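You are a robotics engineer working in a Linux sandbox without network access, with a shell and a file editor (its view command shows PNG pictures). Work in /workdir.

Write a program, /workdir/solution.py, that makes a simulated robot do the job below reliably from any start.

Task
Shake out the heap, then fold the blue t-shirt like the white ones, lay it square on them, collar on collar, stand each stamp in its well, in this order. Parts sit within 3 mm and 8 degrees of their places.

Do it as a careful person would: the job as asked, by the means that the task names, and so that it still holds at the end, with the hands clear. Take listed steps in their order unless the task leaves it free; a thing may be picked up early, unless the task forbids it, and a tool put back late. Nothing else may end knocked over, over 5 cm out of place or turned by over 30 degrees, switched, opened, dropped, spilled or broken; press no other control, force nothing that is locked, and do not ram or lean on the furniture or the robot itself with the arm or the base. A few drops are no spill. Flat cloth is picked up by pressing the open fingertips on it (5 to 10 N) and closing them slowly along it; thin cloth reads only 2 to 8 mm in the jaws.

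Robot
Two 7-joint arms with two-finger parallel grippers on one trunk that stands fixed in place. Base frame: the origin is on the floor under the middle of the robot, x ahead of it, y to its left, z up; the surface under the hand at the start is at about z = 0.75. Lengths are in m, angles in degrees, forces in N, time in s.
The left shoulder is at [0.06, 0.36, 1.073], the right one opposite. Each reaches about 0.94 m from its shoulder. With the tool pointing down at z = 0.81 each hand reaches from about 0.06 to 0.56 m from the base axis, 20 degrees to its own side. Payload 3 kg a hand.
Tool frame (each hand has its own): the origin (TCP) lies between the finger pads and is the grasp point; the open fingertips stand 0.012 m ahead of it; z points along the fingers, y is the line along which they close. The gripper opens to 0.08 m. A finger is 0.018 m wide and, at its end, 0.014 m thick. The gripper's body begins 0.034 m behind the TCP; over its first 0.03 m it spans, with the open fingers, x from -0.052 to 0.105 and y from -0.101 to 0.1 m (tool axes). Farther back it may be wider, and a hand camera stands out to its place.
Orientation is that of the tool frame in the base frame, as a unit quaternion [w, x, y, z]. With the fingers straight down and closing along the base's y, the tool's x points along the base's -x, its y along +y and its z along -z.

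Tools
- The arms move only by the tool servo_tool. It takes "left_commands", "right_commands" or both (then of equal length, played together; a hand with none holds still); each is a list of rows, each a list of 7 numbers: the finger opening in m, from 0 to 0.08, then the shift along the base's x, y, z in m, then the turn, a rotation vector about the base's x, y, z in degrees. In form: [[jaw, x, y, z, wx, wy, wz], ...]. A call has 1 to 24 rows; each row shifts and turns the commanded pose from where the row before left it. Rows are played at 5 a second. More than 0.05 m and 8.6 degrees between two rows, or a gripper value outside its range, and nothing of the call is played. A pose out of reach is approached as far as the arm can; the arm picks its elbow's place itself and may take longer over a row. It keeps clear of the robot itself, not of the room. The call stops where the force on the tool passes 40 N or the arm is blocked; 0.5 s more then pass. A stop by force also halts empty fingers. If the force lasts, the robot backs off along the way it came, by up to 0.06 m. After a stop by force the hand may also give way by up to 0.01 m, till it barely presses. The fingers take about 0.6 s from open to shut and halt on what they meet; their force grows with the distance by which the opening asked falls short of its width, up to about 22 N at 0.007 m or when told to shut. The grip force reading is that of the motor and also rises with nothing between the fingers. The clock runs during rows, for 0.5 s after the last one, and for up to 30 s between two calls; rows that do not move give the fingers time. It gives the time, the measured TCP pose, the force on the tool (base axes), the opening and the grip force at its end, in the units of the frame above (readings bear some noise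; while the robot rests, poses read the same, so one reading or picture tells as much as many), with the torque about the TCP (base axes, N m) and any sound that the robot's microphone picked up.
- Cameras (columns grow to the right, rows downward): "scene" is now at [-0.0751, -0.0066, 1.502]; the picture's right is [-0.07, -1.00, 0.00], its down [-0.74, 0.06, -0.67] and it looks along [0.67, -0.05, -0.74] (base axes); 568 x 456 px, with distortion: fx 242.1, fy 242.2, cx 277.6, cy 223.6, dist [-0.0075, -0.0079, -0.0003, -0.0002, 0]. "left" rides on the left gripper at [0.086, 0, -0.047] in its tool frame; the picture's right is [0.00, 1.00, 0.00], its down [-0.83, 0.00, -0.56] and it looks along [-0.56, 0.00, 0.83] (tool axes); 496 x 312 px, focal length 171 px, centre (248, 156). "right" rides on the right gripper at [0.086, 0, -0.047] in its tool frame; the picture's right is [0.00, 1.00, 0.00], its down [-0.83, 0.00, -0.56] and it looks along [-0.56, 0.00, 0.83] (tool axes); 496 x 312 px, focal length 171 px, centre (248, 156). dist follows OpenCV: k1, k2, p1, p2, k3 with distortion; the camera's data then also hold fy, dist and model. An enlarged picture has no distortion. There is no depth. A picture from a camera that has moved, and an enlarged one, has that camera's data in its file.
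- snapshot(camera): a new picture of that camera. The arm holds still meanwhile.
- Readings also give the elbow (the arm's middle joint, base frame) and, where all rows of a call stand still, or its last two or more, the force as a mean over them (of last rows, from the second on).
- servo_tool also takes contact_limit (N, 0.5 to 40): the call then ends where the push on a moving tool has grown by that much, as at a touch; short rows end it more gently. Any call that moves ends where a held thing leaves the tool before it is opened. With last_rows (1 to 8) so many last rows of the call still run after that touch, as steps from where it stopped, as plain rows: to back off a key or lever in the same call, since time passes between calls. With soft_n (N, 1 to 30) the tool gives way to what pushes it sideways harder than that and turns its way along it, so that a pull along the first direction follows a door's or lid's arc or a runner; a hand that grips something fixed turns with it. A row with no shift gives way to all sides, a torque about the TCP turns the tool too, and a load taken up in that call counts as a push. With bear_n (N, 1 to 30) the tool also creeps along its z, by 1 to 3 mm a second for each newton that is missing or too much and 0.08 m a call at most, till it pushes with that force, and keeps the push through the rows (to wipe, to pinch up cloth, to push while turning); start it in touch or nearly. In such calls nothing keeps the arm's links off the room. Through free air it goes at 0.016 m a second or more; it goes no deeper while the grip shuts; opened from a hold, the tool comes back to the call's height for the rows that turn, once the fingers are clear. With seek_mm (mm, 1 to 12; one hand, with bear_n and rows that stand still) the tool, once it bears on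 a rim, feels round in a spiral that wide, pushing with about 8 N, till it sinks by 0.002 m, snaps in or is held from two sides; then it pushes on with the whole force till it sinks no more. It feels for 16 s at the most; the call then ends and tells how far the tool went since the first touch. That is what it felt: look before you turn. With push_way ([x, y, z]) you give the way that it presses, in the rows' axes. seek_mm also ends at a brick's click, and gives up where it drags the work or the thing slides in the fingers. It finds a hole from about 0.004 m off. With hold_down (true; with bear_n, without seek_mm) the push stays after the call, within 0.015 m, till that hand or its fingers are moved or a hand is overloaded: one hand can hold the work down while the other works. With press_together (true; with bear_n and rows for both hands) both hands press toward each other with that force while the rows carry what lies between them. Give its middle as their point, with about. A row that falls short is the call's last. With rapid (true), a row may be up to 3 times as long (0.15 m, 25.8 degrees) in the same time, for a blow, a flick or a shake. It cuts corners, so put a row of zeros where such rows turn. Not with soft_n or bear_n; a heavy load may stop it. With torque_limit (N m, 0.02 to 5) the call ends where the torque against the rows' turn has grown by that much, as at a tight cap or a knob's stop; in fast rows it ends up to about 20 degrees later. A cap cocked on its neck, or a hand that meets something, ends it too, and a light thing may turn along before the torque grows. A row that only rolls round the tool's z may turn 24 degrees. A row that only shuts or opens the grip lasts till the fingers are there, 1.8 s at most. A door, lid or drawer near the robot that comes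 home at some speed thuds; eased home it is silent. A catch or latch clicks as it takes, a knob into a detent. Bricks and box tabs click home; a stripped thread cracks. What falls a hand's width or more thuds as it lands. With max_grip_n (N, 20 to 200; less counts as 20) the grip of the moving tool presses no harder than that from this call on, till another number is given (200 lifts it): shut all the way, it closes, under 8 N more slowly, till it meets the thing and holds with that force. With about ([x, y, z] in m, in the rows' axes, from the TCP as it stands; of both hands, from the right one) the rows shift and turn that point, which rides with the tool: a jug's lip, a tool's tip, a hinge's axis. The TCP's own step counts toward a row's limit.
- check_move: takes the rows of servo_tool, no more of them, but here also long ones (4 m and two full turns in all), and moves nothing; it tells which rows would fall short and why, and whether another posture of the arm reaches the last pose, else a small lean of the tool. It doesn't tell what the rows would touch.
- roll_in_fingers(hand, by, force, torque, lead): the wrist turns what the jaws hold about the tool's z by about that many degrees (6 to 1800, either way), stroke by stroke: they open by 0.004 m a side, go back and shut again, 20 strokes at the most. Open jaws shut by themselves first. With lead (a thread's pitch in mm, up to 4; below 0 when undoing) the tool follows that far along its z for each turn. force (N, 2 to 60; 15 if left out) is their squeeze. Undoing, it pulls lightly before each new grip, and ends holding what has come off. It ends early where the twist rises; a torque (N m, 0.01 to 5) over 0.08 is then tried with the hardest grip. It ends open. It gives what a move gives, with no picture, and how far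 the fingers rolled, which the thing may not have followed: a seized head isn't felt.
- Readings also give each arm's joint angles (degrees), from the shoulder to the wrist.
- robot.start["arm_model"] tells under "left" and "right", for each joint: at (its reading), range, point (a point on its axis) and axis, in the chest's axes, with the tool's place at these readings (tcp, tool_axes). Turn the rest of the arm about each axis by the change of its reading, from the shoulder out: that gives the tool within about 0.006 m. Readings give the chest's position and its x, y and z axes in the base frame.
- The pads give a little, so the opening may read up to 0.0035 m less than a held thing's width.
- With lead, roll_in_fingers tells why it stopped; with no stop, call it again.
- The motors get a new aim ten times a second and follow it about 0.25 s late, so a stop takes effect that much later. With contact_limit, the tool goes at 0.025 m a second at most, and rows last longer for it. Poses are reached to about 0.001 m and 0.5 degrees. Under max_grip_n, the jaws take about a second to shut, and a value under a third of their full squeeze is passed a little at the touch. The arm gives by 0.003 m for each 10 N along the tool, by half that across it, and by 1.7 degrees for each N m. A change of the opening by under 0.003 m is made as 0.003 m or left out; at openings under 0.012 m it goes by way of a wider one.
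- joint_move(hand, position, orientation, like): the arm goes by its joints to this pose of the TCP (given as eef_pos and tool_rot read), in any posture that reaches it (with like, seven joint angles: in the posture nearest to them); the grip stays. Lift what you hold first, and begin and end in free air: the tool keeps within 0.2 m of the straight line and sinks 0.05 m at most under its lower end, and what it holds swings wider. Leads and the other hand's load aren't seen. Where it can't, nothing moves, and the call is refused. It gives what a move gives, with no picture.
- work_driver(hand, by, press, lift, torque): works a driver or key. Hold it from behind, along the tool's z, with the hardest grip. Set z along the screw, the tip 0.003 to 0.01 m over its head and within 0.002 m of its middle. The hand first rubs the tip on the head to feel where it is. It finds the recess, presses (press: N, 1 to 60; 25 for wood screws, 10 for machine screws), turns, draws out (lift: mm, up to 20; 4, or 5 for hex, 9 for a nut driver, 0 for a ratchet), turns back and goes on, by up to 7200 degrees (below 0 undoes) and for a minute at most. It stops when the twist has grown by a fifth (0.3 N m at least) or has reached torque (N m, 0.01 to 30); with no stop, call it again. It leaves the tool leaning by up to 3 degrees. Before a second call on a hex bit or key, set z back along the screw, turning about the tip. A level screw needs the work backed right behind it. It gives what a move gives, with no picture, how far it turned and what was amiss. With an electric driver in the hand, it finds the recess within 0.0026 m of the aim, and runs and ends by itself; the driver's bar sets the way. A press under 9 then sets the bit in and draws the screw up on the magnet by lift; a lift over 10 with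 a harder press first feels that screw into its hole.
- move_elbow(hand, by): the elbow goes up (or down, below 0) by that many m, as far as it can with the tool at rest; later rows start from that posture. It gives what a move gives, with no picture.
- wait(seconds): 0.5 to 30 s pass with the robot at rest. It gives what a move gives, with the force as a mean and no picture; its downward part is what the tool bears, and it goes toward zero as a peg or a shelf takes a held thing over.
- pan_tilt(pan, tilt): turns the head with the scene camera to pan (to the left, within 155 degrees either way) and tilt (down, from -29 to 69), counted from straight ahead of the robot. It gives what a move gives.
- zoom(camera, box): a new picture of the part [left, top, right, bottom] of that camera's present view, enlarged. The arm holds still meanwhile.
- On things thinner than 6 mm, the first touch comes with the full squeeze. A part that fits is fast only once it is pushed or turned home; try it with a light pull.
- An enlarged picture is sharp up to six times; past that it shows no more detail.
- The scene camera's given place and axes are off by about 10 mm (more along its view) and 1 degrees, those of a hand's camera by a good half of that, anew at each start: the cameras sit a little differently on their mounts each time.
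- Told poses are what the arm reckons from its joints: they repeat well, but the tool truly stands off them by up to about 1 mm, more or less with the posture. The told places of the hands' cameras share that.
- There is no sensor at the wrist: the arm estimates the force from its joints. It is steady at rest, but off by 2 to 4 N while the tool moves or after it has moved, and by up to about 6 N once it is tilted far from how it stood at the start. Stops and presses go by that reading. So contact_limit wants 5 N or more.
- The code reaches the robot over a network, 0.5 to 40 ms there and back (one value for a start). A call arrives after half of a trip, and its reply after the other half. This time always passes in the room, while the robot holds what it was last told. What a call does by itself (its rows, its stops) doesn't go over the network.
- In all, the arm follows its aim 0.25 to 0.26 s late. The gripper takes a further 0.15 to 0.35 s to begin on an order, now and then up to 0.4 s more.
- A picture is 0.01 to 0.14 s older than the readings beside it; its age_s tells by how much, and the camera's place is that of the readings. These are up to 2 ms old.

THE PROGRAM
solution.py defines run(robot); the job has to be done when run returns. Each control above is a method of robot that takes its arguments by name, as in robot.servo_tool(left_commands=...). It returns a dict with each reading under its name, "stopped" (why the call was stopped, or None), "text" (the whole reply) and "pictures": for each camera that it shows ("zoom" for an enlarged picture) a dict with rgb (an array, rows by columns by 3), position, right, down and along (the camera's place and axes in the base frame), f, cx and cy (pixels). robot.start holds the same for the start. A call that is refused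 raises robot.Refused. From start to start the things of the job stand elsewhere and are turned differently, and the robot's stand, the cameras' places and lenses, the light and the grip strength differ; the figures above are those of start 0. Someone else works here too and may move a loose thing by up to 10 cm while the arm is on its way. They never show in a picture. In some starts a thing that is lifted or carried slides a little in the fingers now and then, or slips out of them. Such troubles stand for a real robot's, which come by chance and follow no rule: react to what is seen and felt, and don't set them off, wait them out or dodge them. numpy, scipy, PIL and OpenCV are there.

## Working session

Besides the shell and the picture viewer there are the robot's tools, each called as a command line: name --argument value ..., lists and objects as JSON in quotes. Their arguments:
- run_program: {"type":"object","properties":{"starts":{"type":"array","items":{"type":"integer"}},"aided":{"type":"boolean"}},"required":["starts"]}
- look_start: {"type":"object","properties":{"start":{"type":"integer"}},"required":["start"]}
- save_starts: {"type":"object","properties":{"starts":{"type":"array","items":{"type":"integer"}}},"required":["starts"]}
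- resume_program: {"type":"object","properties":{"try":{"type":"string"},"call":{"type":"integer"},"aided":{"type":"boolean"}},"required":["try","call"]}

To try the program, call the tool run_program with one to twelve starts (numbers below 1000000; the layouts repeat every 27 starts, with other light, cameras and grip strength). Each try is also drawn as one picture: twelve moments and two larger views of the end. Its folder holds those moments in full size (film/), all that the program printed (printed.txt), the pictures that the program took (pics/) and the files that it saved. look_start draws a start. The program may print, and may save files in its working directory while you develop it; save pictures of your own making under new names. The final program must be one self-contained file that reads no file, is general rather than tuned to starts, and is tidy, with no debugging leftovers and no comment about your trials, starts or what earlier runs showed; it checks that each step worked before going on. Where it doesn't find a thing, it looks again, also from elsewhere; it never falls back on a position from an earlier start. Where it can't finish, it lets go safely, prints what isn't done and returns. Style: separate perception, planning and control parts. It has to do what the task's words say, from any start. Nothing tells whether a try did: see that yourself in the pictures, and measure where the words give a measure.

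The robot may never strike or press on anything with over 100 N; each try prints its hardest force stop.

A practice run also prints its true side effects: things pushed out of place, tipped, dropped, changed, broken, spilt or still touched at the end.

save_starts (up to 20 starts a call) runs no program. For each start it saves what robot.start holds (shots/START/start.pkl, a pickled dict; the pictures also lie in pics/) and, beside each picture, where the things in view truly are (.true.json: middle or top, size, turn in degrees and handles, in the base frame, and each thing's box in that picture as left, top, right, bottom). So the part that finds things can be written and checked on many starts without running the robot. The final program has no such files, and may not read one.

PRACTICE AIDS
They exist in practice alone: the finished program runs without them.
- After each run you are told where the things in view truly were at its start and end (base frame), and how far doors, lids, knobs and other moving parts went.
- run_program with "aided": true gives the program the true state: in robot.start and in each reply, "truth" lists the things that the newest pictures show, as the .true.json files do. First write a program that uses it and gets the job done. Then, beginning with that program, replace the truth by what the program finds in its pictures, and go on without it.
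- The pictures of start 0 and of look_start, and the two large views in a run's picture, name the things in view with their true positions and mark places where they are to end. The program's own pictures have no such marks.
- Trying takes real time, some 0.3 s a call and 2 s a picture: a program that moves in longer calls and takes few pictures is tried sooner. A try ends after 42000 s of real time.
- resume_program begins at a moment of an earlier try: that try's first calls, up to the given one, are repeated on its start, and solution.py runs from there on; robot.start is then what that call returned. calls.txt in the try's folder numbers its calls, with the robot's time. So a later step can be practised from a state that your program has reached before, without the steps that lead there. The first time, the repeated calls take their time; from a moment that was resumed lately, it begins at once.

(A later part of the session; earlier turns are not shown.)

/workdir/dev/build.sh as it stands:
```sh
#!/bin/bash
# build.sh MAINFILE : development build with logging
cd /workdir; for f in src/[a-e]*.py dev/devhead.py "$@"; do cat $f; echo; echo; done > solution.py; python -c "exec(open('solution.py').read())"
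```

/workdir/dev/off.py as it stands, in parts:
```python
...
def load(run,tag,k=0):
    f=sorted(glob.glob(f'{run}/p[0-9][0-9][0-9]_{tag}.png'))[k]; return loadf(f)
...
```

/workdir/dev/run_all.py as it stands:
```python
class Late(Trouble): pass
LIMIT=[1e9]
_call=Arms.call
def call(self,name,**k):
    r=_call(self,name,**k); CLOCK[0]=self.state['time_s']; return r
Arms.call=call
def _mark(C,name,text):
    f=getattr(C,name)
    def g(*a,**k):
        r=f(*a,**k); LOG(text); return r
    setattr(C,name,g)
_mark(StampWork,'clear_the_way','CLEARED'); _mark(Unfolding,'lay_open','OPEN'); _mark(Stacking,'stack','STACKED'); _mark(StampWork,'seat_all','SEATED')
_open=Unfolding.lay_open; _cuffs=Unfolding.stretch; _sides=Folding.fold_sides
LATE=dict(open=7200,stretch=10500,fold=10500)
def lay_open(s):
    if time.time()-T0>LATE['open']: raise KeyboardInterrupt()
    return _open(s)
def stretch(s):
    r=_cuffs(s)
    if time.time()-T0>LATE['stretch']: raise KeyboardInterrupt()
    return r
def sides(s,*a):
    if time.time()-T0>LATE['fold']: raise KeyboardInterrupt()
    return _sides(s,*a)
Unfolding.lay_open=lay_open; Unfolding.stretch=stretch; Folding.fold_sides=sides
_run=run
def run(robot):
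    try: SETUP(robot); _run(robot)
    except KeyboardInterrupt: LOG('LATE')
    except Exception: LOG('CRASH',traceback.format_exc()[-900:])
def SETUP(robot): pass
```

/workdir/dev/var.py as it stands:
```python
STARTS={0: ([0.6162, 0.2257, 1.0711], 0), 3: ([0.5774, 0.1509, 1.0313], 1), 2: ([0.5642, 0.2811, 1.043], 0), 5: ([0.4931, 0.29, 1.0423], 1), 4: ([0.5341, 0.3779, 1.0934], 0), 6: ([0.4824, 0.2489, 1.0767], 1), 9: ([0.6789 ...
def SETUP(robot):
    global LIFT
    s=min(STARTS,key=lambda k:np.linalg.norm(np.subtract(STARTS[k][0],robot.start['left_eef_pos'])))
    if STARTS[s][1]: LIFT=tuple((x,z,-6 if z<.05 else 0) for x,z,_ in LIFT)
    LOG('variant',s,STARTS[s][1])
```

```bash
cd /workdir; python - <<'E'
import pickle,numpy as np
S=[27,30,29,32,31,33,36,14,16,20,25,26]
d={}
for i,s in enumerate(S):
    p=pickle.load(open(f'shots/{s}/start.pkl','rb'))
    d[s]=([round(float(x),4) for x in p['left_eef_pos']],i%2)
t=open('dev/var.py').read().split('\n',1)[1]
open('dev/var.py','w').write('STARTS=%r\n'%d+t)
print(d)
E
bash dev/build.sh src/f_main.py dev/run_all.py dev/var.py; cat src/e4_shirt.py src/f_main.py
```

```text
{27: ([0.4817, 0.1961, 1.0501], 0), 30: ([0.6658, 0.2072, 1.123], 1), 29: ([0.6147, 0.3103, 1.0441], 0), 32: ([0.5577, 0.3134, 1.1118], 1), 31: ([0.4908, 0.3424, 1.0814], 0), 33: ([0.5946, 0.2408, 1.0397], 1), 36: ([0.6627, 0.1855, 1.0703], 0), 14: ([0.5934, 0.1834, 1.0668], 1), 16: ([0.4945, 0.3606, 1.1024], 0), 20: ([0.4454, 0.3265, 1.0438], 1), 25: ([0.5567, 0.1929, 1.0314], 0), 26: ([0.4954, 0.2329, 1.0387], 1)}
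class ClothHands:
    """Pinches, carries and releases cloth."""

    def __init__(self, table):
        self.table, self.arms, self.eyes = table, table.arms, table.eyes

    def holding(self):
        return [hand for hand in HANDS if self.arms.pose[hand].jaw == 0 and self.arms.width(hand) > 0.0012]

    def press(self, poses):
        """Sets the open fingertips on the cloth till they press on it."""
        arms = self.arms
        high, low = ({hand: pose.but(by=height * UP) for hand, pose in poses.items()} for height in (0.065, 0.018))
        arms.run(*arms.way_to(high), {**low, "rows": 3}, low)
        free = {hand: arms.force(hand)[2] for hand in poses}
        for _ in range(4):
            arms.attempt({**poses, "step": 0.006})
            push = {hand: arms.force(hand)[2] - free[hand] for hand in poses}
            LOG("    press", {h[0]: (arms.tool(h).p.round(4).tolist(), round(float(f), 1)) for h, f in push.items()})  #D
            poses = {hand: arms.pose[hand].but(by=0.0003 * (force - 8) * UP) for hand, force in push.items() if not 4 < force < 16}
            if not poses:
                return

    def follow(self, plan, jaw=0.0):
        return self.arms.attempt(*[{**{hand: pose.but(jaw=jaw) for hand, pose in zip(plan, poses)}, "step": 0.04}
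                                   for poses in zip(*plan.values())], max_grip_n=200)

    def pinch_again(self, plan, pressed):
        """Lets go of thin pinches and takes them anew, nearer to the cloth's edge."""
        outward = {hand: 0.008 * unit(at_height(poses[0].p - poses[2].p, 0)) for hand, poses in plan.items()}
        low = {hand: pressed[hand].but(by=outward[hand]) for hand in plan}
        self.follow({hand: [pressed[hand].but(by=0.012 * UP)] for hand in plan})
        self.arms.attempt({**{hand: pose.but(by=0.012 * UP) for hand, pose in low.items()}, "rows": 4}, {**low, "step": 0.005})
        self.follow({hand: [low[hand], poses[1]] for hand, poses in plan.items()})
        LOG("    again", {h[0]: self.arms.width(h) for h in plan})  #D

    def carry(self, plan, thickness=0.0):
        """Pinches the cloth at the first of each hand's poses and follows the others; False if a hand did not keep it."""
        self.press({hand: poses[0] for hand, poses in plan.items()})
        pressed = dict(self.arms.pose)
        self.follow({hand: [pressed[hand], poses[1]] for hand, poses in plan.items()})
        LOG("    pinched", {h[0]: self.arms.width(h) for h in plan})  #D
        if thickness and (thin := {hand: poses for hand, poses in plan.items() if self.arms.width(hand) < thickness}):
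            self.pinch_again(thin, pressed)
        if not set(plan) <= set(self.holding()):
            self.follow({hand: [poses[0].but(by=0.012 * UP)] for hand, poses in plan.items()})
            return False
        return self.follow({hand: poses[2:] for hand, poses in plan.items()}) and set(plan) <= set(self.holding())

    def release(self, *hands, jaw=0.035):
        opened = {hand: self.arms.pose[hand].but(jaw=jaw) for hand in hands}
        self.arms.attempt(opened, {hand: pose.but(z=max(pose.p[2], TRAVEL_HEIGHT)) for hand, pose in opened.items()})

    def fold(self, grips, jaw):
        """Does grips together; the fingers open that far before the last point of their paths."""
        cost, plan = plan_grips(grips, permutations(HANDS, len(grips)), self.arms.pose, self.table.obstacles())
        if cost > 2 * COST_LIMIT:
            raise Trouble("the shirt lies out of reach")
        self.arms.park(*[hand for hand in HANDS if hand not in plan])
        if self.carry({hand: poses[:-1] for hand, poses in plan.items()}, 0.0025):
            self.follow({hand: poses[-2:] for hand, poses in plan.items()}, jaw)
        self.release(*plan, jaw=jaw)

    def top_view(self, middle, size, z=CLOTH):
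        """A view of the whole shirt from the right hand's camera, and the shirt's outline."""
        self.arms.park("left")
        for _ in range(4):
            view = self.eyes.look("right", at_height(middle, z), size, 0.92 * size, az=0, lean=24)
            self.arms.unwind("right")
            outline = shirt_outline([view], middle, z, mask=blue_mask if z == CLOTH else shirt_mask)
            if outline is None:
                outline = self.table.search("blue shirt", lambda seen: shirt_outline([seen], [0.6, -0.2], z, 0.6), "right")
            elif view.clear(view.pixels(outline + 0.03 * (outline - outline.mean(axis=0)))).all():
                return view, outline
            middle = (outline.min(axis=0) + outline.max(axis=0)) / 2
            size = min(0.62, max(size + 0.05, np.ptp(outline[:, 0]) + 0.16))
        raise Trouble("the blue shirt could not be seen whole")


class Unfolding(ClothHands):
    """Shakes the heap out and lays the shirt open, face down, with its collar toward the robot."""

    def __init__(self, table):
        super().__init__(table)
        between = (table.board[1] + pile_outline(table.pile)[:, 1].max()) / 2
        self.middle = np.array([max(table.edge + 0.2, 0.56), max(between, table.board[1] - 0.25), CLOTH])

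    def take_tip(self, hand, tips):
        """Pinches the first of the tips that the hand reaches; whether it then holds cloth."""
        table, other = self.table, other_hand(hand)
        other_arm = arm_balls(other, self.arms.pose[other])[0] + [0, 0, 0, 0.04]
        for point, inward in tips:
            if depth_inside(pile_outline(table.pile)[:4], [point])[0] > 0.004:
                point, obstacles = at_height(point, PILE_TOP + 0.003), other_arm
            else:
                point, obstacles = at_height(point, floor_at(point, table.board)), np.vstack([table.obstacles(), other_arm])
            cost, plan = plan_grips([tip_grip(hand, point, inward)], [[hand]], self.arms.pose, obstacles)
            LOG("  tip", hand, point.round(3), round(inward), NEAR(point))  #D
            if cost < COST_LIMIT and point[0] > table.edge + 0.02:
                return self.carry(plan)
        return False

    def pick_up(self, toward):
        """The right hand takes the shirt by its left cuff, or else by a corner on the side that toward points to.

        Returns whether the shirt lay on the pile."""
        view, outline = self.top_view(self.middle, 0.44)
        middle, size = outline.mean(axis=0), np.ptp(outline, axis=0).max() + 0.08
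        if on_pile := depth_inside(pile_outline(self.table.pile)[:4], [middle])[0] > 0.02:
            outline, toward = self.top_view(middle, 0.38, ON_PILE)[1], self.table.pile.R @ [0.1, -0.1, 0]
        elif size < 0.38:
            views = [self.eyes.look("right", middle, size, 0.36, side, az=0) for side in (-20, 20)]
            outline = shirt_outline([view, *views], middle, mask=heap_mask)
        if outline is None:
            raise Trouble("the blue shirt was moved")
        if self.take_tip("right", find_tips(outline, outline.mean(axis=0) - toward)) and on_pile:
            self.arms.run({"right": self.arms.pose["right"].but(p=at_height(self.table.pile.p, TABLE + 0.36)), "step": 0.06})
        return on_pile

    def hang(self, hand, spot):
        """Lets the shirt hang from one hand over a spot and shakes it."""
        heights = (0.55, 0.62, 0.55, 0.62, 0.55)
        legs = [{hand: holding_pose(hand, at_height(spot, TABLE + height)), "step": 0.1} for height in heights]
        self.arms.run({hand: holding_pose(hand, at_height(self.middle, TABLE + 0.35)), "step": 0.08}, *legs)

    def trail(self, hand, start, way, end_height):
        """Hangs the shirt up and lets it trail on the table along a way."""
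        self.hang(hand, start)
        spots = ((start, 0.51), (start + 0.3 * way, 0.43), (start + way, end_height))
        self.arms.run(*[{hand: holding_pose(hand, at_height(spot, TABLE + height)), "step": 0.06} for spot, height in spots])

    def take_lowest(self, hand):
        """The free hand takes the corner that hangs lowest from the other one."""
        holder = other_hand(hand)
        start, way = self.middle + [0.05, 0.015 - 0.075 * SIDE[holder], 0], np.array([-0.17, 0.31 * SIDE[holder], 0])
        self.arms.park(hand)
        self.trail(holder, start, way, 0.26)
        outline = shirt_outline([self.eyes.look(hand, start + 0.15 * way, 0.34, 0.32, az=0, lean=24)], start, reach=0.25)
        if outline is None:
            self.free_hands()
            return False
        return self.take_tip(hand, [corner_at(outline, np.argmin(outline @ way))])

    def stretch(self):
        """Holds the shirt taut between the hands and shakes it.

        Returns their distance, the shape in which the shirt hangs and whether its front faces the robot."""
        arms, middle = self.arms, np.array([self.middle[0] - 0.09, self.middle[1], TABLE + 0.5])
        width = np.clip(np.linalg.norm(arms.pose["left"].p - arms.pose["right"].p) + 0.03, 0.3, 0.4)
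        arms.run(holding_leg(middle, width, 0.08))
        apart = {hand: arms.pose[hand].but(by=[0, SIDE[hand] * (0.56 - width) / 2, 0]) for hand in HANDS}
        arms.attempt({**apart, "step": 0.01}, contact_limit=5.5)
        width = arms.tool("left").p[1] - arms.tool("right").p[1] - 0.015
        arms.run(*[holding_leg(middle + [shift, 0, shift], width, 0.14) for shift in (0, 0.05, -0.03, 0.05, -0.03, 0)])
        spots = hanging_spots(arms.tool("left").p, arms.tool("right").p)
        arms.call("wait", seconds=0.5)
        view = self.eyes.see("scene", middle - 0.17 * UP, 0.62)
        LOG("  stretch", round(width, 3), [NEAR(arms.tool(h).p) for h in HANDS])  #D
        if len(self.holding()) < 2:
            raise Trouble("the shirt slipped out of the fingers")
        return width, hanging_shape(view, spots), shows_print(view, spots)

    def lay(self, width, way, height):
        """Draws the stretched shirt over the table, away from the robot (way 1) or toward it (-1)."""
        spots = ((-0.25, 0.41, 0.08), (-0.2, 0.28, 0.06), (0.04, 0.09, 0.06), (0.14, height, 0.04))
        self.arms.run(*[holding_leg(at_height(self.middle + [way * x, 0, 0], TABLE + z), width, step) for x, z, step in spots])

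    def take_free_sleeve(self, hem_hand, width, crosswise):
        """Lays out the shirt held by a cuff and the hem, and takes the other cuff; returns the hand that takes it.

        If the shirt is held crosswise, by the wrong cuff for that hand, both hands let go and that hand takes it."""
        hand = other_hand(hem_hand) if crosswise else hem_hand
        self.lay(width, 1, 0.075)
        self.release(*{hand, hem_hand})
        if crosswise:
            self.arms.park(hem_hand)
        near = self.middle + [-0.05, 0.07 * SIDE[hem_hand], 0]
        outline = shirt_outline([self.eyes.look(hand, near, 0.36, 0.33, az=0, lean=24)], near, reach=0.25)
        if outline is not None:
            way = np.where(outline[:, 0] < self.middle[0], outline @ [-1, SIDE[hem_hand], 0], -np.inf)
            self.take_tip(hand, [corner_at(outline, np.argmax(way))])
        return hand

    def hold_by_cuffs(self, toward):
        """Changes grip till the shirt hangs from both cuffs; returns the distance of the hands."""
        newest, by_fold = "right", False
        for _ in range(16):
            holding = self.holding()
            LOG(" holding", holding, STATE(self.arms))  #D
            with suppress(Trouble):
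                if not holding:
                    by_fold = self.pick_up(toward)
                elif len(holding) == 1:
                    newest = other_hand(holding[0])
                    if self.take_lowest(newest) and by_fold:
                        self.release(holding[0])
                        by_fold = False
                else:
                    width, shape, front = self.stretch()
                    if width > 0.37 and hangs_square(shape):
                        return width
                    match = {hand: diagonal_match(shape, hand) + 0.1 * (hand == newest) for hand in HANDS}
                    LOG("    match", np.round(list(match.values()), 2))  #D
                    if width > 0.42 and max(match.values()) > 0.62:
                        newest = self.take_free_sleeve(max(HANDS, key=match.get), width, front)
                    else:
                        self.release(other_hand(newest))
        raise Trouble("the shirt could not be taken by its cuffs")

    def hang_by_hem(self):
        """Takes the hem of the laid shirt by its corners and shakes the shirt out; returns the distance of the hands."""
        for _ in range(3):
            corners = find_hem(self.top_view(self.middle + [0.02, 0, 0], 0.54)[1])
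            if corners is None:
                raise Trouble("the hem does not lie flat")
            plan = plan_grips([corner_grip(corners[hand]) for hand in HANDS], [HANDS], self.arms.pose, self.table.obstacles())[1]
            LOG("  hem", [(NEAR(q[0].p), round(float(q[0].p[0]), 2)) for q in plan.values()])  #D
            if self.carry(plan):
                break
            self.release(*HANDS)
        else:
            raise Trouble("the hem could not be picked up")
        hem, width = (corners["left"] + corners["right"]) / 2, np.linalg.norm(corners["left"] - corners["right"]) - 0.015
        spots = ((0.13, 0.2, 0.06), (0.23, 0.36, 0.06), *[(0.23, z, 0.1) for z in (0.58, 0.48, 0.58, 0.48, 0.58, 0.48)])
        self.arms.run(*[holding_leg(hem + [-x, 0, z], width, step) for x, z, step in spots])
        if len(self.holding()) < 2:
            raise Trouble("the hem slipped out of the fingers")
        return width

    def spread(self, width):
        """Lays the shirt that hangs by its hem down from the collar on; returns the frame at the middle of the hem."""
        place = folding_place(self.table.edge, self.table.board, self.table.pile)
        LOG("place", place.p.round(3), "edge", self.table.edge)  #D
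        spots = ((0.44, 0.46, 0.05), (0.43, 0.41, 0.03), (0.35, 0.34, 0.05), (0.14, 0.13, 0.05), (0.017, 0.025, 0.04))
        self.arms.run(*[holding_leg(place.world([x, 0, z]), width, step) for x, z, step in spots])
        self.release(*HANDS)
        return place

    def lay_open(self):
        """Returns the frame at the middle of the hem, and the outline of the open shirt."""
        toward = np.zeros(3)
        for _ in range(4):
            try:
                self.lay(self.hold_by_cuffs(toward), -1, 0.065)
                self.release(*HANDS)
                frame = self.spread(self.hang_by_hem())
                view, outline = self.top_view(frame.world([0.19, 0, 0]), 0.56)
                LOG("  open", TRUTH.get("blue t-shirt", {}).get("lies_open"))  #D
                if shows_print(view, level_grid(frame.world([0.27, 0, 0]), 0.09, STEP)):
                    toward = np.array([-0.1, 0.2, 0])
                elif outline_area(outline) > 0.095:
                    return frame, outline
            except Trouble as trouble:
                LOG("TROUBLE", trouble)  #D
                self.free_hands()
                toward = np.array([-0.1, -0.2, 0])
        raise Trouble("the blue shirt could not be laid open")

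    def free_hands(self):
        """Lays down what the hands still hold in the middle of the free table."""
        if len(self.holding()) == 2:
            self.arms.attempt(holding_leg(at_height(self.middle, TABLE + 0.45), 0.28, 0.06))
            self.release("left")
        for hand in self.holding():
            with suppress(Trouble):
                self.arms.park(other_hand(hand))
                self.trail(hand, self.middle + [0.14, 0, 0], np.array([-0.25, 0, 0]), 0.035)
        self.arms.let_go()


class Folding(ClothHands):
    """Folds the open shirt to a packet that lies face down."""

    def fold_sides(self, frame, outline):
        """Returns the long strip's frame and outline."""
        table, edges = self.table, {1: OPEN_EDGE, -1: OPEN_EDGE}
        for side in (1, -1):
            frame = fit_panel(outline, frame, 0.21, edges)
            for _ in range(3):
                grips = side_grips(outline, frame, side, table.edge, table.board, table.obstacles())
                LOG("  side", side, frame.p.round(3), round(heading(frame.R[:, 0])), (side_edge(outline, frame, side, np.arange(0.02, 0.41, 0.06)) * 1000).round(), len(grips))  #D
                if not grips:
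                    break
                self.fold(grips, 0.018)
                outline = self.top_view(frame.world([0.19, 0, 0]), 0.56)[1]
                frame = fit_panel(outline, frame, 0.21, {-side: edges[-side]})
            edges[side] = FOLDED_EDGE
        frame = fit_panel(outline, frame, 0.34, edges)
        length, width, _ = np.ptp(frame.local(outline), axis=0)
        if length < 0.33 or width > 0.25:
            raise Trouble("the sides of the shirt did not stay folded")
        return frame, outline

    def fold_hem(self, frame, outline):
        """Returns the packet's outline, the frame at the middle of its fold, and its length."""
        for _ in range(3):
            self.fold(hem_grips(outline, frame), 0.035)
            outline, hem = self.top_view(frame.world([0.3, 0, 0]), 0.4)[1], frame
            frame = fit_panel(outline, frame, 0.13, {1: FOLDED_EDGE, -1: FOLDED_EDGE})
            length = SHIRT_LENGTH + 0.01 - hem.local(frame.p)[0]
            LOG("  packet", frame.p.round(3), round(heading(frame.R[:, 0])), round(length, 3), frame.local(outline).min(0).round(3)[1], frame.local(outline).max(0).round(3)[:2])  #D
            if abs(length - PILE_LENGTH) < 0.04:
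                return outline, frame, length
            if length < 0.4:
                break
        raise Trouble("the hem could not be folded up")


class Stacking(ClothHands):
    """Lays the packet on the pile, which is pushed into the reach of both hands for that and back afterwards."""

    def __init__(self, table):
        super().__init__(table)
        self.home = None

    def push_pile(self, side, lean, cost):
        """Pushes the pile to where its cost is least; False if there is nothing to gain."""
        arms, table = self.arms, self.table
        poses, pushed = plan_push(table.pile, side, lean, cost)
        if cost(pushed) > cost(table.pile) - 0.6:
            return False
        arms.park("left")
        arms.travel(right=poses[0].but(z=TRAVEL_HEIGHT + 0.07))
        arms.unwind("right")
        arms.attempt(*[{"right": pose, "step": 0.035} for pose in (poses[0], *poses, poses[-1])])
        LOG("    pushed", STATE(arms).split("|")[1])  #D
        pushed = combined(arms.tool("right"), relative(tool_body(poses[-1]), pushed))
        table.pile = Body(at_height(pushed.p, PILE_TOP), turn(heading(pushed.R[:, 0]) * UP))
        back = arms.pose["right"].but(by=at_height(-0.03 * direction(arms.pose["right"].az), 0))
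        arms.run(*[{"right": pose, "step": 0.035} for pose in (back, back, back.but(z=TRAVEL_HEIGHT + 0.03))])
        return True

    def fetch_pile(self, outline):
        """Pushes the pile next to the packet that has this outline."""
        table = self.table
        table.find_pile()
        self.home = self.home or table.pile
        for _ in range(3):
            LOG("  pile", table.pile.p.round(3), round(heading(table.pile.R[:, 0])), stacking_cost(table.pile, outline, table.edge).round(1))  #D
            if not self.push_pile(1, 14, lambda pile: stacking_cost(pile, outline, table.edge)):
                break
            table.find_pile()
        if stacking_cost(table.pile, outline, table.edge) > 3:
            raise Trouble("the pile could not be brought into the reach of both hands")

    def return_pile(self, load=None):
        """Pushes the pile back to where it lay; load is the frame of the packet on it, in the pile's own."""
        def cost(pile):
            return np.hypot(np.linalg.norm(pile.p - self.home.p) / 0.02, turn_vector(pile.R @ self.home.R.T)[2] / 10)

        table = self.table
        for lean in (27, 20, 14):
            if self.home is None or cost(table.pile) < 1.2 or not self.push_pile(-1, lean, cost):
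                return
            if load is None:
                with suppress(Trouble):
                    table.find_pile()
            else:
                table.pile = combined(self.inspect(load)[2], relative(load, Body(np.zeros(3), np.eye(3))))
            LOG("  returned", table.pile.p.round(3), round(heading(table.pile.R[:, 0])), round(cost(table.pile), 1))  #D

    def inspect(self, load):
        """A view of the packet that lies about at load on the pile, its outline, and the frame at the middle of its fold."""
        pile = self.table.pile
        view, outline = self.top_view(pile.p, 0.38, ON_PILE)
        return view, outline, fit_panel(outline, combined(pile, load), 0.17, {1: FOLDED_EDGE, -1: FOLDED_EDGE})

    def lay_on_pile(self, outline, packet, length):
        hanging, laying = stacking_plan(outline, packet, length, self.table.pile)
        for _ in range(3):
            if self.carry(hanging, 0.004):
                break
            if self.arms.pose["right"].p[2] > TRAVEL_HEIGHT:
                raise Trouble("the folded shirt did not get over the pile")
            self.release(*HANDS, jaw=0.04)
        else:
            raise Trouble("the folded shirt could not be picked up")
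        self.arms.call("wait", seconds=1.0)
        self.eyes.see("scene", self.table.pile.world([0.1, 0, 0.12]), 0.42)  #D
        if not self.follow(laying):
            raise Trouble("the folded shirt could not be laid down")
        self.release(*HANDS, jaw=0.04)

    def stack(self, outline, packet, length):
        """Returns the untidiness of the stacked shirt."""
        self.fetch_pile(outline)
        self.lay_on_pile(outline, packet, length)
        pile = self.table.pile
        view, outline, packet = self.inspect(Body([-PILE_LENGTH / 2, 0, 0], np.eye(3)))
        flaw = untidiness(view, outline, pile)
        self.return_pile(relative(pile, packet) if depth_inside(outline, [pile.p])[0] > 0.04 else None)
        return flaw
def fold_shirt(table):
    """Shakes out, folds and stacks the shirt, anew if it comes out untidy."""
    unfolding, folding, stacking = Unfolding(table), Folding(table), Stacking(table)
    for _ in range(3):
        open_shirt = unfolding.lay_open()
        try:
            if stacking.stack(*folding.fold_hem(*folding.fold_sides(*open_shirt))) < 1:
                return
        except Trouble as trouble:
            LOG("TROUBLE", trouble)  #D
            unfolding.free_hands()
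            stacking.return_pile()
    raise Trouble("the blue shirt does not lie neatly on the pile")


def run(robot):
    arms = Arms(robot)
    try:
        table = Table(arms, Eyes(arms))
        table.survey()
    except Trouble as trouble:
        print(f"Not done: the whole job ({trouble}).")
        return
    stamps = StampWork(table)
    for job, steps in (("folding and stacking the shirt", (stamps.clear_the_way, lambda: fold_shirt(table))),
                       ("standing the stamps in their wells", (stamps.seat_all,))):
        try:
            for step in steps:
                step()
        except Trouble as trouble:
            print(f"Not done: {job} ({trouble}).")
            arms.let_go()
    with suppress(Trouble):
        arms.park(*HANDS)
```

run_program --starts '[27,30,29,32,31,33,36,14,16,20,25,26]' --aided true

```text
start 27: the program ran to its end; ended at 465 s after 416 calls; force stops 0; side effects: none; picture: runs/025_start27/film.png
truly, at the start (base frame, m): blue t-shirt middle [0.595, -0.238, 0.782], its own corners (two of the hem, then the upper outer ends) [[0.68, -0.223, 0.752], [0.604, -0.243, 0.751], [0.547, -0.14, 0.751], [0.652, -0.312, 0.751]], the middle of its top edge [0.506, -0.211, 0.752], 20% lying open; stamp holder middle [0.646, 0.126, 0.768], turned -90.0 degrees; round stamp middle [0.434, 0.042, 0.784], turned -55.0 degrees; square stamp middle [0.528, 0.112, 0.784], turned 146.0 degrees; triangular stamp middle [0.465, 0.124, 0.784], turned -115.0 degrees; hexagonal stamp middle [0.544, -0.021, 0.764], turned -147.0 degrees; oval stamp middle [0.44, 0.237, 0.775], turned 153.0 degrees; stamp board middle [0.576, 0.126, 0.754], turned -90.0 degrees; folded white t-shirt middle [0.588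, -0.493, 0.781], turned -83.0 degrees; folded white t-shirt middle [0.59, -0.496, 0.76], turned -85.0 degrees
truly, at the end (base frame, m): blue t-shirt middle [0.573, -0.482, 0.809], its own corners (two of the hem, then the upper outer ends) [[0.677, -0.418, 0.805], [0.644, -0.514, 0.812], [0.589, -0.539, 0.806], [0.628, -0.459, 0.819]], the middle of its top edge [0.68, -0.477, 0.793], 26% lying open; stamp holder middle [0.646, 0.126, 0.768], turned -90.0 degrees; round stamp middle [0.671, 0.182, 0.792], turned -60.0 degrees; square stamp middle [0.67, 0.126, 0.792], turned -180.0 degrees; triangular stamp middle [0.672, 0.069, 0.792], turned -90.0 degrees; hexagonal stamp middle [0.62, 0.155, 0.792], turned 90.0 degrees; oval stamp middle [0.619, 0.097, 0.792], turned 90.0 degrees; folded white t-shirt middle [0.585, -0.483, 0.781], turned -88.0 degrees; folded white t-shirt middle [0.586, -0.488, 0.76], turned -90.0 degrees

start 30: the program ran to its end; ended at 736 s after 554 calls; force stops 0; side effects: none; picture: runs/025_start30/film.png
truly, at the start (base frame, m): blue t-shirt middle [0.595, -0.288, 0.782], its own corners (two of the hem, then the upper outer ends) [[0.68, -0.273, 0.752], [0.604, -0.293, 0.751], [0.547, -0.19, 0.751], [0.652, -0.362, 0.751]], the middle of its top edge [0.506, -0.261, 0.752], 20% lying open; stamp holder middle [0.646, 0.076, 0.768], turned -90.0 degrees; round stamp middle [0.447, -0.041, 0.779], turned 29.0 degrees; square stamp middle [0.555, 0.127, 0.784], turned -146.0 degrees; triangular stamp middle [0.465, 0.074, 0.784], turned -115.0 degrees; hexagonal stamp middle [0.485, 0.141, 0.784], turned 172.0 degrees; oval stamp middle [0.433, 0.183, 0.782], turned 86.0 degrees; folded white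 t-shirt middle [0.555, -0.586, 0.781], turned -89.0 degrees; stamp board middle [0.576, 0.076, 0.754], turned -90.0 degrees; folded white t-shirt middle [0.554, -0.595, 0.76], turned -91.0 degrees
truly, at the end (base frame, m): blue t-shirt middle [0.509, -0.58, 0.804], its own corners (two of the hem, then the upper outer ends) [[0.629, -0.527, 0.811], [0.612, -0.64, 0.804], [0.524, -0.558, 0.802], [0.532, -0.579, 0.796]], the middle of its top edge [0.616, -0.61, 0.798], 27% lying open; stamp holder middle [0.646, 0.076, 0.768], turned -90.0 degrees; round stamp middle [0.671, 0.132, 0.792], turned 28.0 degrees; square stamp middle [0.671, 0.076, 0.792], turned -180.0 degrees; triangular stamp middle [0.672, 0.02, 0.792], turned -90.0 degrees; hexagonal stamp middle [0.62, 0.105, 0.792], turned 150.0 degrees; oval stamp middle [0.62, 0.047, 0.792], turned 89.0 degrees; folded white t-shirt middle [0.537, -0.58, 0.781], turned -94.0 degrees; folded white t-shirt middle [0.536, -0.585, 0.76], turned -96.0 degrees

start 29: the program ran to its end; ended at 408 s after 375 calls; force stops 0; side effects: none; picture: runs/025_start29/film.png
truly, at the start (base frame, m): blue t-shirt middle [0.647, -0.22, 0.782], its own corners (two of the hem, then the upper outer ends) [[0.562, -0.235, 0.752], [0.638, -0.215, 0.751], [0.695, -0.318, 0.751], [0.59, -0.146, 0.751]], the middle of its top edge [0.736, -0.247, 0.752], 20% lying open; stamp holder middle [0.696, 0.126, 0.768], turned -90.0 degrees; round stamp middle [0.496, 0.032, 0.784], turned -128.0 degrees; square stamp middle [0.566, 0.2, 0.784], turned -50.0 degrees; triangular stamp middle [0.515, 0.124, 0.784], turned -115.0 degrees; hexagonal stamp middle [0.571, 0.042, 0.784], turned -41.0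 degrees; oval stamp middle [0.476, 0.2, 0.784], turned -94.0 degrees; stamp board middle [0.626, 0.126, 0.754], turned -90.0 degrees; folded white t-shirt middle [0.598, -0.579, 0.781], turned -99.0 degrees; folded white t-shirt middle [0.595, -0.592, 0.76], turned -101.0 degrees
truly, at the end (base frame, m): blue t-shirt middle [0.582, -0.563, 0.807], its own corners (two of the hem, then the upper outer ends) [[0.678, -0.531, 0.801], [0.679, -0.62, 0.795], [0.571, -0.562, 0.801], [0.619, -0.536, 0.8]], the middle of its top edge [0.687, -0.593, 0.793], 27% lying open; stamp holder middle [0.695, 0.126, 0.768], turned -90.0 degrees; round stamp middle [0.72, 0.182, 0.792], turned -134.0 degrees; square stamp middle [0.721, 0.126, 0.792], turned -90.0 degrees; triangular stamp middle [0.721, 0.07, 0.792], turned -90.0 degrees; hexagonal stamp middle [0.67, 0.156, 0.792], turned -30.0 degrees; oval stamp middle [0.669, 0.097, 0.792], turned -91.0 degrees; folded white t-shirt middle [0.596, -0.568, 0.781], turned -96.0 degrees; folded white t-shirt middle [0.594, -0.579, 0.76], turned -98.0 degrees

start 32: the program ran to its end; ended at 671 s after 594 calls; force stops 0; side effects: none; picture: runs/025_start32/film.png
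truly, at the start (base frame, m): blue t-shirt middle [0.647, -0.12, 0.782], its own corners (two of the hem, then the upper outer ends) [[0.562, -0.135, 0.752], [0.638, -0.115, 0.751], [0.695, -0.218, 0.751], [0.59, -0.046, 0.751]], the middle of its top edge [0.736, -0.147, 0.752], 20% lying open; stamp holder middle [0.696, 0.226, 0.768], turned -90.0 degrees; round stamp middle [0.597, 0.07, 0.765], turned -161.0 degrees; square stamp middle [0.584, 0.258, 0.784], turned -70.0 degrees; triangular stamp middle [0.512, 0.152, 0.784], turned 162.0 degrees; hexagonal stamp middle [0.475, 0.224, 0.784], turned 17.0 degrees; oval stamp middle [0.453, 0.308, 0.78], turned 16.0 degrees; folded white t-shirt middle [0.63, -0.411, 0.781], turned -114.0 degrees; stamp board middle [0.626, 0.226, 0.754], turned -90.0 degrees; folded white t-shirt middle [0.624, -0.413, 0.76], turned -117.0 degrees
truly, at the end (base frame, m): blue t-shirt middle [0.618, -0.399, 0.805], its own corners (two of the hem, then the upper outer ends) [[0.721, -0.412, 0.8], [0.699, -0.482, 0.798], [0.599, -0.417, 0.8], [0.686, -0.38, 0.802]], the middle of its top edge [0.714, -0.459, 0.793], 26% lying open; stamp holder middle [0.695, 0.226, 0.768], turned -90.0 degrees; round stamp middle [0.72, 0.282, 0.792], turned 163.0 degrees; square stamp middle [0.72, 0.226, 0.792], turned -90.0 degrees; triangular stamp middle [0.713, 0.166, 0.792], turned 150.0 degrees; hexagonal stamp middle [0.669, 0.255, 0.792], turned 29.0 degrees; oval stamp middle [0.668, 0.197, 0.792], turned 90.0 degrees; folded white t-shirt middle [0.633, -0.408, 0.781], turned -114.0 degrees; folded white t-shirt middle [0.628, -0.408, 0.76], turned -116.0 degrees

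start 31: the program ran to its end; ended at 454 s after 401 calls; force stops 0; side effects: none; picture: runs/025_start31/film.png
truly, at the start (base frame, m): blue t-shirt middle [0.595, -0.088, 0.782], its own corners (two of the hem, then the upper outer ends) [[0.68, -0.074, 0.752], [0.604, -0.093, 0.751], [0.547, 0.01, 0.751], [0.652, -0.162, 0.751]], the middle of its top edge [0.506, -0.061, 0.752], 20% lying open; stamp holder middle [0.646, 0.276, 0.768], turned -90.0 degrees; round stamp middle [0.42, 0.124, 0.765], turned -176.0 degrees; square stamp middle [0.532, 0.365, 0.784], turned 111.0 degrees; triangular stamp middle [0.51, 0.207, 0.784], turned -90.0 degrees; hexagonal stamp middle [0.55, 0.26, 0.784], turned 11.0 degrees; oval stamp middle [0.427, 0.256, 0.784], turned -75.0 degrees; stamp board middle [0.576, 0.276, 0.754], turned -90.0 degrees; folded white t-shirt middle [0.581, -0.42, 0.781], turned -80.0 degrees; folded white t-shirt middle [0.583, -0.422, 0.76], turned -83.0 degrees
truly, at the end (base frame, m): blue t-shirt middle [0.57, -0.412, 0.807], its own corners (two of the hem, then the upper outer ends) [[0.653, -0.36, 0.796], [0.674, -0.458, 0.807], [0.586, -0.468, 0.808], [0.597, -0.365, 0.804]], the middle of its top edge [0.677, -0.41, 0.793], 27% lying open; stamp holder middle [0.646, 0.276, 0.768], turned -90.0 degrees; round stamp middle [0.671, 0.332, 0.792], turned 165.0 degrees; square stamp middle [0.671, 0.276, 0.792], turned 90.0 degrees; triangular stamp middle [0.672, 0.22, 0.792], turned -90.0 degrees; hexagonal stamp middle [0.62, 0.305, 0.792], turned -30.0 degrees; oval stamp middle [0.62, 0.247, 0.792], turned -90.0 degrees; folded white t-shirt middle [0.58, -0.409, 0.781], turned -81.0 degrees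; folded white t-shirt middle [0.582, -0.41, 0.76], turned -83.0 degrees

start 33: the program ran to its end; ended at 446 s after 1107 calls; force stops 0; side effects: none; picture: runs/025_start33/film.png
truly, at the start (base frame, m): blue t-shirt middle [0.647, -0.17, 0.782], its own corners (two of the hem, then the upper outer ends) [[0.562, -0.185, 0.752], [0.638, -0.165, 0.751], [0.695, -0.268, 0.751], [0.59, -0.096, 0.751]], the middle of its top edge [0.736, -0.197, 0.752], 20% lying open; stamp holder middle [0.696, 0.176, 0.768], turned -90.0 degrees; round stamp middle [0.472, 0.062, 0.779], turned 102.0 degrees; square stamp middle [0.473, 0.165, 0.784], turned -159.0 degrees; triangular stamp middle [0.54, 0.109, 0.784], turned -86.0 degrees; hexagonal stamp middle [0.601, 0.109, 0.784], turned -39.0 degrees; oval stamp middle [0.588, 0.321, 0.762], turned 145.0 degrees; stamp board middle [0.626, 0.176, 0.754], turned -90.0 degrees; folded white t-shirt middle [0.604, -0.518, 0.781], turned -67.0 degrees; folded white t-shirt middle [0.607, -0.526, 0.76], turned -69.0 degrees
truly, at the end (base frame, m): blue t-shirt middle [0.614, -0.054, 0.757], its own corners (two of the hem, then the upper outer ends) [[0.844, 0.065, 0.761], [0.834, -0.109, 0.769], [0.519, -0.111, 0.768], [0.486, 0.118, 0.766]], the middle of its top edge [0.414, -0.082, 0.749], 71% lying open; stamp holder middle [0.696, 0.176, 0.768], turned -90.0 degrees; round stamp middle [0.5, 0.324, 0.776], turned 91.0 degrees; square stamp middle [0.759, 0.326, 0.776], turned -150.0 degrees; triangular stamp middle [0.695, 0.325, 0.775], turned -91.0 degrees; hexagonal stamp middle [0.829, 0.326, 0.776], turned -31.0 degrees; oval stamp middle [0.588, 0.321, 0.762], turned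 145.0 degrees; stamp board middle [0.626, 0.176, 0.754], turned -90.0 degrees; folded white t-shirt middle [0.604, -0.518, 0.781], turned -67.0 degrees; folded white t-shirt middle [0.607, -0.526, 0.76], turned -69.0 degrees
Not done: folding and stacking the shirt (the blue shirt could not be laid open).
Not done: standing the stamps in their wells (still outside: red, green, orange, purple, yellow).

start 36: the program ran to its end; ended at 480 s after 442 calls; force stops 0; side effects: none; picture: runs/025_start36/film.png
truly, at the start (base frame, m): blue t-shirt middle [0.645, -0.288, 0.782], its own corners (two of the hem, then the upper outer ends) [[0.73, -0.273, 0.752], [0.654, -0.293, 0.751], [0.597, -0.19, 0.751], [0.702, -0.362, 0.751]], the middle of its top edge [0.556, -0.261, 0.752], 20% lying open; stamp holder middle [0.696, 0.076, 0.768], turned -90.0 degrees; round stamp middle [0.551, -0.078, 0.765], turned 3.0 degrees; square stamp middle [0.47, -0.13, 0.775], turned 107.0 degrees; triangular stamp middle [0.55, 0.075, 0.784], turned -80.0 degrees; hexagonal stamp middle [0.5, 0.015, 0.784], turned 89.0 degrees; oval stamp middle [0.572, 0.144, 0.784], turned 83.0 degrees; stamp board middle [0.626, 0.076, 0.754], turned -90.0 degrees; folded white t-shirt middle [0.613, -0.533, 0.781], turned -68.0 degrees
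truly, at the end (base frame, m): blue t-shirt middle [0.599, -0.525, 0.807], its own corners (two of the hem, then the upper outer ends) [[0.67, -0.412, 0.8], [0.697, -0.534, 0.796], [0.647, -0.528, 0.812], [0.627, -0.503, 0.797]], the middle of its top edge [0.709, -0.509, 0.793], 28% lying open; stamp holder middle [0.703, 0.058, 0.768], turned -94.0 degrees; round stamp middle [0.732, 0.112, 0.792], turned -19.0 degrees; square stamp middle [0.729, 0.056, 0.792], turned 86.0 degrees; triangular stamp middle [0.724, 0.0, 0.792], turned -95.0 degrees; hexagonal stamp middle [0.68, 0.088, 0.792], turned 85.0 degrees; oval stamp middle [0.675, 0.031, 0.792], turned 86.0 degrees; folded white t-shirt middle [0.608, -0.521, 0.781], turned -73.0 degrees; folded white t-shirt middle [0.61, -0.523, 0.76], turned -75.0 degrees

start 14: the program ran to its end; ended at 613 s after 622 calls; force stops 0; side effects: none; picture: runs/025_start14/film.png
truly, at the start (base frame, m): blue t-shirt middle [0.695, -0.238, 0.782], its own corners (two of the hem, then the upper outer ends) [[0.78, -0.224, 0.752], [0.704, -0.243, 0.751], [0.647, -0.14, 0.751], [0.752, -0.312, 0.751]], the middle of its top edge [0.605, -0.211, 0.752], 20% lying open; stamp holder middle [0.746, 0.126, 0.768], turned -90.0 degrees; round stamp middle [0.542, 0.042, 0.784], turned -37.0 degrees; square stamp middle [0.657, 0.196, 0.784], turned -7.0 degrees; triangular stamp middle [0.655, -0.026, 0.767], turned 10.0 degrees; hexagonal stamp middle [0.565, 0.21, 0.784], turned 27.0 degrees; oval stamp middle [0.479, 0.12, 0.761], turned 121.0 degrees; stamp board middle [0.676, 0.126, 0.754], turned -90.0 degrees; folded white t-shirt middle [0.714, -0.523, 0.781], turned -61.0 degrees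; folded white t-shirt middle [0.716, -0.534, 0.76], turned -63.0 degrees
truly, at the end (base frame, m): blue t-shirt middle [0.597, -0.124, 0.755], its own corners (two of the hem, then the upper outer ends) [[0.82, -0.071, 0.765], [0.812, -0.157, 0.759], [0.467, -0.13, 0.77], [0.501, -0.138, 0.798]], the middle of its top edge [0.449, -0.133, 0.691], 48% lying open; stamp holder middle [0.749, 0.12, 0.768], turned -95.0 degrees; round stamp middle [0.779, 0.173, 0.792], turned -36.0 degrees; square stamp middle [0.774, 0.118, 0.792], turned -5.0 degrees; triangular stamp middle [0.763, 0.067, 0.792], turned 25.0 degrees; hexagonal stamp middle [0.726, 0.151, 0.792], turned 26.0 degrees; oval stamp middle [0.721, 0.093, 0.792], turned 85.0 degrees; folded white t-shirt middle [0.714, -0.523, 0.781], turned -61.0 degrees; folded white t-shirt middle [0.716, -0.534, 0.76], turned -63.0 degrees
Not done: folding and stacking the shirt (the blue shirt could not be laid open).

start 16: the program ran to its end; ended at 472 s after 426 calls; force stops 0; side effects: none; picture: runs/025_start16/film.png
truly, at the start (base frame, m): blue t-shirt middle [0.695, -0.088, 0.782], its own corners (two of the hem, then the upper outer ends) [[0.78, -0.073, 0.752], [0.704, -0.093, 0.751], [0.647, 0.01, 0.751], [0.752, -0.162, 0.751]], the middle of its top edge [0.606, -0.061, 0.752], 20% lying open; stamp holder middle [0.659, 0.39, 0.766], turned 90.0 degrees; round stamp middle [0.538, 0.184, 0.784], turned 92.0 degrees; square stamp middle [0.609, 0.272, 0.784], turned 3.0 degrees; triangular stamp middle [0.502, 0.306, 0.775], turned 88.0 degrees; hexagonal stamp middle [0.56, 0.367, 0.784], turned 76.0 degrees; oval stamp middle [0.671, 0.149, 0.762], turned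 -121.0 degrees; stamp board middle [0.676, 0.276, 0.754], turned -90.0 degrees
truly, at the end (base frame, m): blue t-shirt middle [0.672, -0.45, 0.806], its own corners (two of the hem, then the upper outer ends) [[0.736, -0.36, 0.801], [0.765, -0.434, 0.813], [0.672, -0.424, 0.804], [0.719, -0.458, 0.8]], the middle of its top edge [0.778, -0.416, 0.799], 26% lying open; stamp holder middle [0.659, 0.391, 0.766], turned 90.0 degrees; round stamp middle [0.634, 0.338, 0.795], turned 91.0 degrees; square stamp middle [0.634, 0.394, 0.791], turned -1.0 degrees; triangular stamp middle [0.633, 0.449, 0.786], turned 90.0 degrees; hexagonal stamp middle [0.685, 0.365, 0.793], turned 90.0 degrees; oval stamp middle [0.685, 0.423, 0.788], turned -91.0 degrees; folded white t-shirt middle [0.689, -0.441, 0.781], turned -59.0 degrees; folded white t-shirt middle [0.691, -0.451, 0.76], turned -61.0 degrees

start 20: the program ran to its end; ended at 450 s after 421 calls; force stops 0; side effects: none; picture: runs/025_start20/film.png
truly, at the start (base frame, m): blue t-shirt middle [0.695, -0.138, 0.782], its own corners (two of the hem, then the upper outer ends) [[0.78, -0.124, 0.752], [0.704, -0.143, 0.751], [0.647, -0.04, 0.751], [0.752, -0.212, 0.751]], the middle of its top edge [0.606, -0.111, 0.752], 20% lying open; stamp holder middle [0.746, 0.226, 0.768], turned -90.0 degrees; round stamp middle [0.639, 0.231, 0.784], turned -114.0 degrees; square stamp middle [0.628, 0.314, 0.784], turned 23.0 degrees; triangular stamp middle [0.565, 0.224, 0.784], turned -115.0 degrees; hexagonal stamp middle [0.624, 0.15, 0.784], turned 23.0 degrees; oval stamp middle [0.564, 0.29, 0.784], turned -30.0 degrees; stamp board middle [0.676, 0.226, 0.754], turned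 -90.0 degrees; folded white t-shirt middle [0.67, -0.424, 0.781], turned -66.0 degrees; folded white t-shirt middle [0.672, -0.433, 0.76], turned -69.0 degrees
truly, at the end (base frame, m): blue t-shirt middle [0.655, -0.409, 0.805], its own corners (two of the hem, then the upper outer ends) [[0.72, -0.341, 0.802], [0.771, -0.446, 0.803], [0.659, -0.398, 0.808], [0.703, -0.428, 0.803]], the middle of its top edge [0.76, -0.353, 0.793], 29% lying open; stamp holder middle [0.751, 0.214, 0.768], turned -93.0 degrees; round stamp middle [0.779, 0.269, 0.792], turned -125.0 degrees; square stamp middle [0.777, 0.212, 0.792], turned -3.0 degrees; triangular stamp middle [0.774, 0.157, 0.792], turned -93.0 degrees; hexagonal stamp middle [0.727, 0.244, 0.792], turned 27.0 degrees; oval stamp middle [0.724, 0.186, 0.792], turned -93.0 degrees; folded white t-shirt middle [0.672, -0.408, 0.781], turned -63.0 degrees; folded white t-shirt middle [0.674, -0.417, 0.76], turned -65.0 degrees

start 25: the program ran to its end; ended at 539 s after 484 calls; force stops 0; side effects: none; picture: runs/025_start25/film.png
truly, at the start (base frame, m): blue t-shirt middle [0.495, -0.288, 0.782], its own corners (two of the hem, then the upper outer ends) [[0.58, -0.273, 0.752], [0.504, -0.293, 0.751], [0.447, -0.19, 0.751], [0.552, -0.362, 0.751]], the middle of its top edge [0.406, -0.261, 0.752], 20% lying open; stamp holder middle [0.546, 0.076, 0.768], turned -90.0 degrees; round stamp middle [0.403, -0.039, 0.775], turned 163.0 degrees; square stamp middle [0.439, 0.17, 0.784], turned -108.0 degrees; triangular stamp middle [0.337, 0.053, 0.784], turned -121.0 degrees; hexagonal stamp middle [0.428, 0.067, 0.784], turned -34.0 degrees; oval stamp middle [0.353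, 0.227, 0.762], turned 153.0 degrees; stamp board middle [0.476, 0.076, 0.754], turned -90.0 degrees; folded white t-shirt middle [0.499, -0.591, 0.781], turned -98.0 degrees; folded white t-shirt middle [0.496, -0.604, 0.76], turned -101.0 degrees
truly, at the end (base frame, m): blue t-shirt middle [0.469, -0.583, 0.805], its own corners (two of the hem, then the upper outer ends) [[0.578, -0.533, 0.796], [0.559, -0.636, 0.798], [0.495, -0.634, 0.807], [0.486, -0.567, 0.797]], the middle of its top edge [0.583, -0.593, 0.793], 28% lying open; stamp holder middle [0.548, 0.075, 0.768], turned -89.0 degrees; round stamp middle [0.572, 0.132, 0.792], turned 150.0 degrees; square stamp middle [0.572, 0.076, 0.792], turned -89.0 degrees; triangular stamp middle [0.574, 0.02, 0.792], turned -89.0 degrees; hexagonal stamp middle [0.521, 0.104, 0.792], turned -29.0 degrees; oval stamp middle [0.522, 0.046, 0.792], turned 91.0 degrees; folded white t-shirt middle [0.489, -0.584, 0.781], turned -95.0 degrees; folded white t-shirt middle [0.488, -0.594, 0.76], turned -97.0 degrees

start 26: the program ran to its end; ended at 307 s after 887 calls; force stops 0; side effects: none; picture: runs/025_start26/film.png
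truly, at the start (base frame, m): blue t-shirt middle [0.597, -0.17, 0.782], its own corners (two of the hem, then the upper outer ends) [[0.512, -0.185, 0.752], [0.588, -0.165, 0.751], [0.645, -0.268, 0.751], [0.54, -0.096, 0.751]], the middle of its top edge [0.686, -0.197, 0.752], 20% lying open; stamp holder middle [0.646, 0.176, 0.768], turned -90.0 degrees; round stamp middle [0.557, 0.148, 0.784], turned 20.0 degrees; square stamp middle [0.534, 0.208, 0.784], turned -70.0 degrees; triangular stamp middle [0.465, 0.174, 0.784], turned -115.0 degrees; hexagonal stamp middle [0.513, 0.028, 0.764], turned -33.0 degrees; oval stamp middle [0.453, 0.285, 0.781], turned 87.0 degrees; stamp board middle [0.576, 0.176, 0.754], turned -90.0 degrees; folded white t-shirt middle [0.586, -0.454, 0.781], turned -115.0 degrees; folded white t-shirt middle [0.58, -0.456, 0.76], turned -117.0 degrees
truly, at the end (base frame, m): blue t-shirt middle [0.582, -0.08, 0.757], its own corners (two of the hem, then the upper outer ends) [[0.807, -0.063, 0.763], [0.81, -0.105, 0.768], [0.493, -0.127, 0.769], [0.46, -0.054, 0.768]], the middle of its top edge [0.385, -0.08, 0.752], 51% lying open; stamp holder middle [0.646, 0.176, 0.768], turned -90.0 degrees; round stamp middle [0.571, 0.325, 0.776], turned 20.0 degrees; square stamp middle [0.642, 0.325, 0.776], turned -59.0 degrees; triangular stamp middle [0.506, 0.323, 0.776], turned -119.0 degrees; hexagonal stamp middle [0.709, 0.342, 0.776], turned 61.0 degrees; oval stamp middle [0.453, 0.285, 0.781], turned 87.0 degrees; folded white t-shirt middle [0.586, -0.454, 0.781], turned -115.0 degrees; folded white t-shirt middle [0.58, -0.456, 0.76], turned -117.0 degrees
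Not done: folding and stacking the shirt (the blue shirt could not be laid open).
Not done: standing the stamps in their wells (a hand could not follow its path).
```

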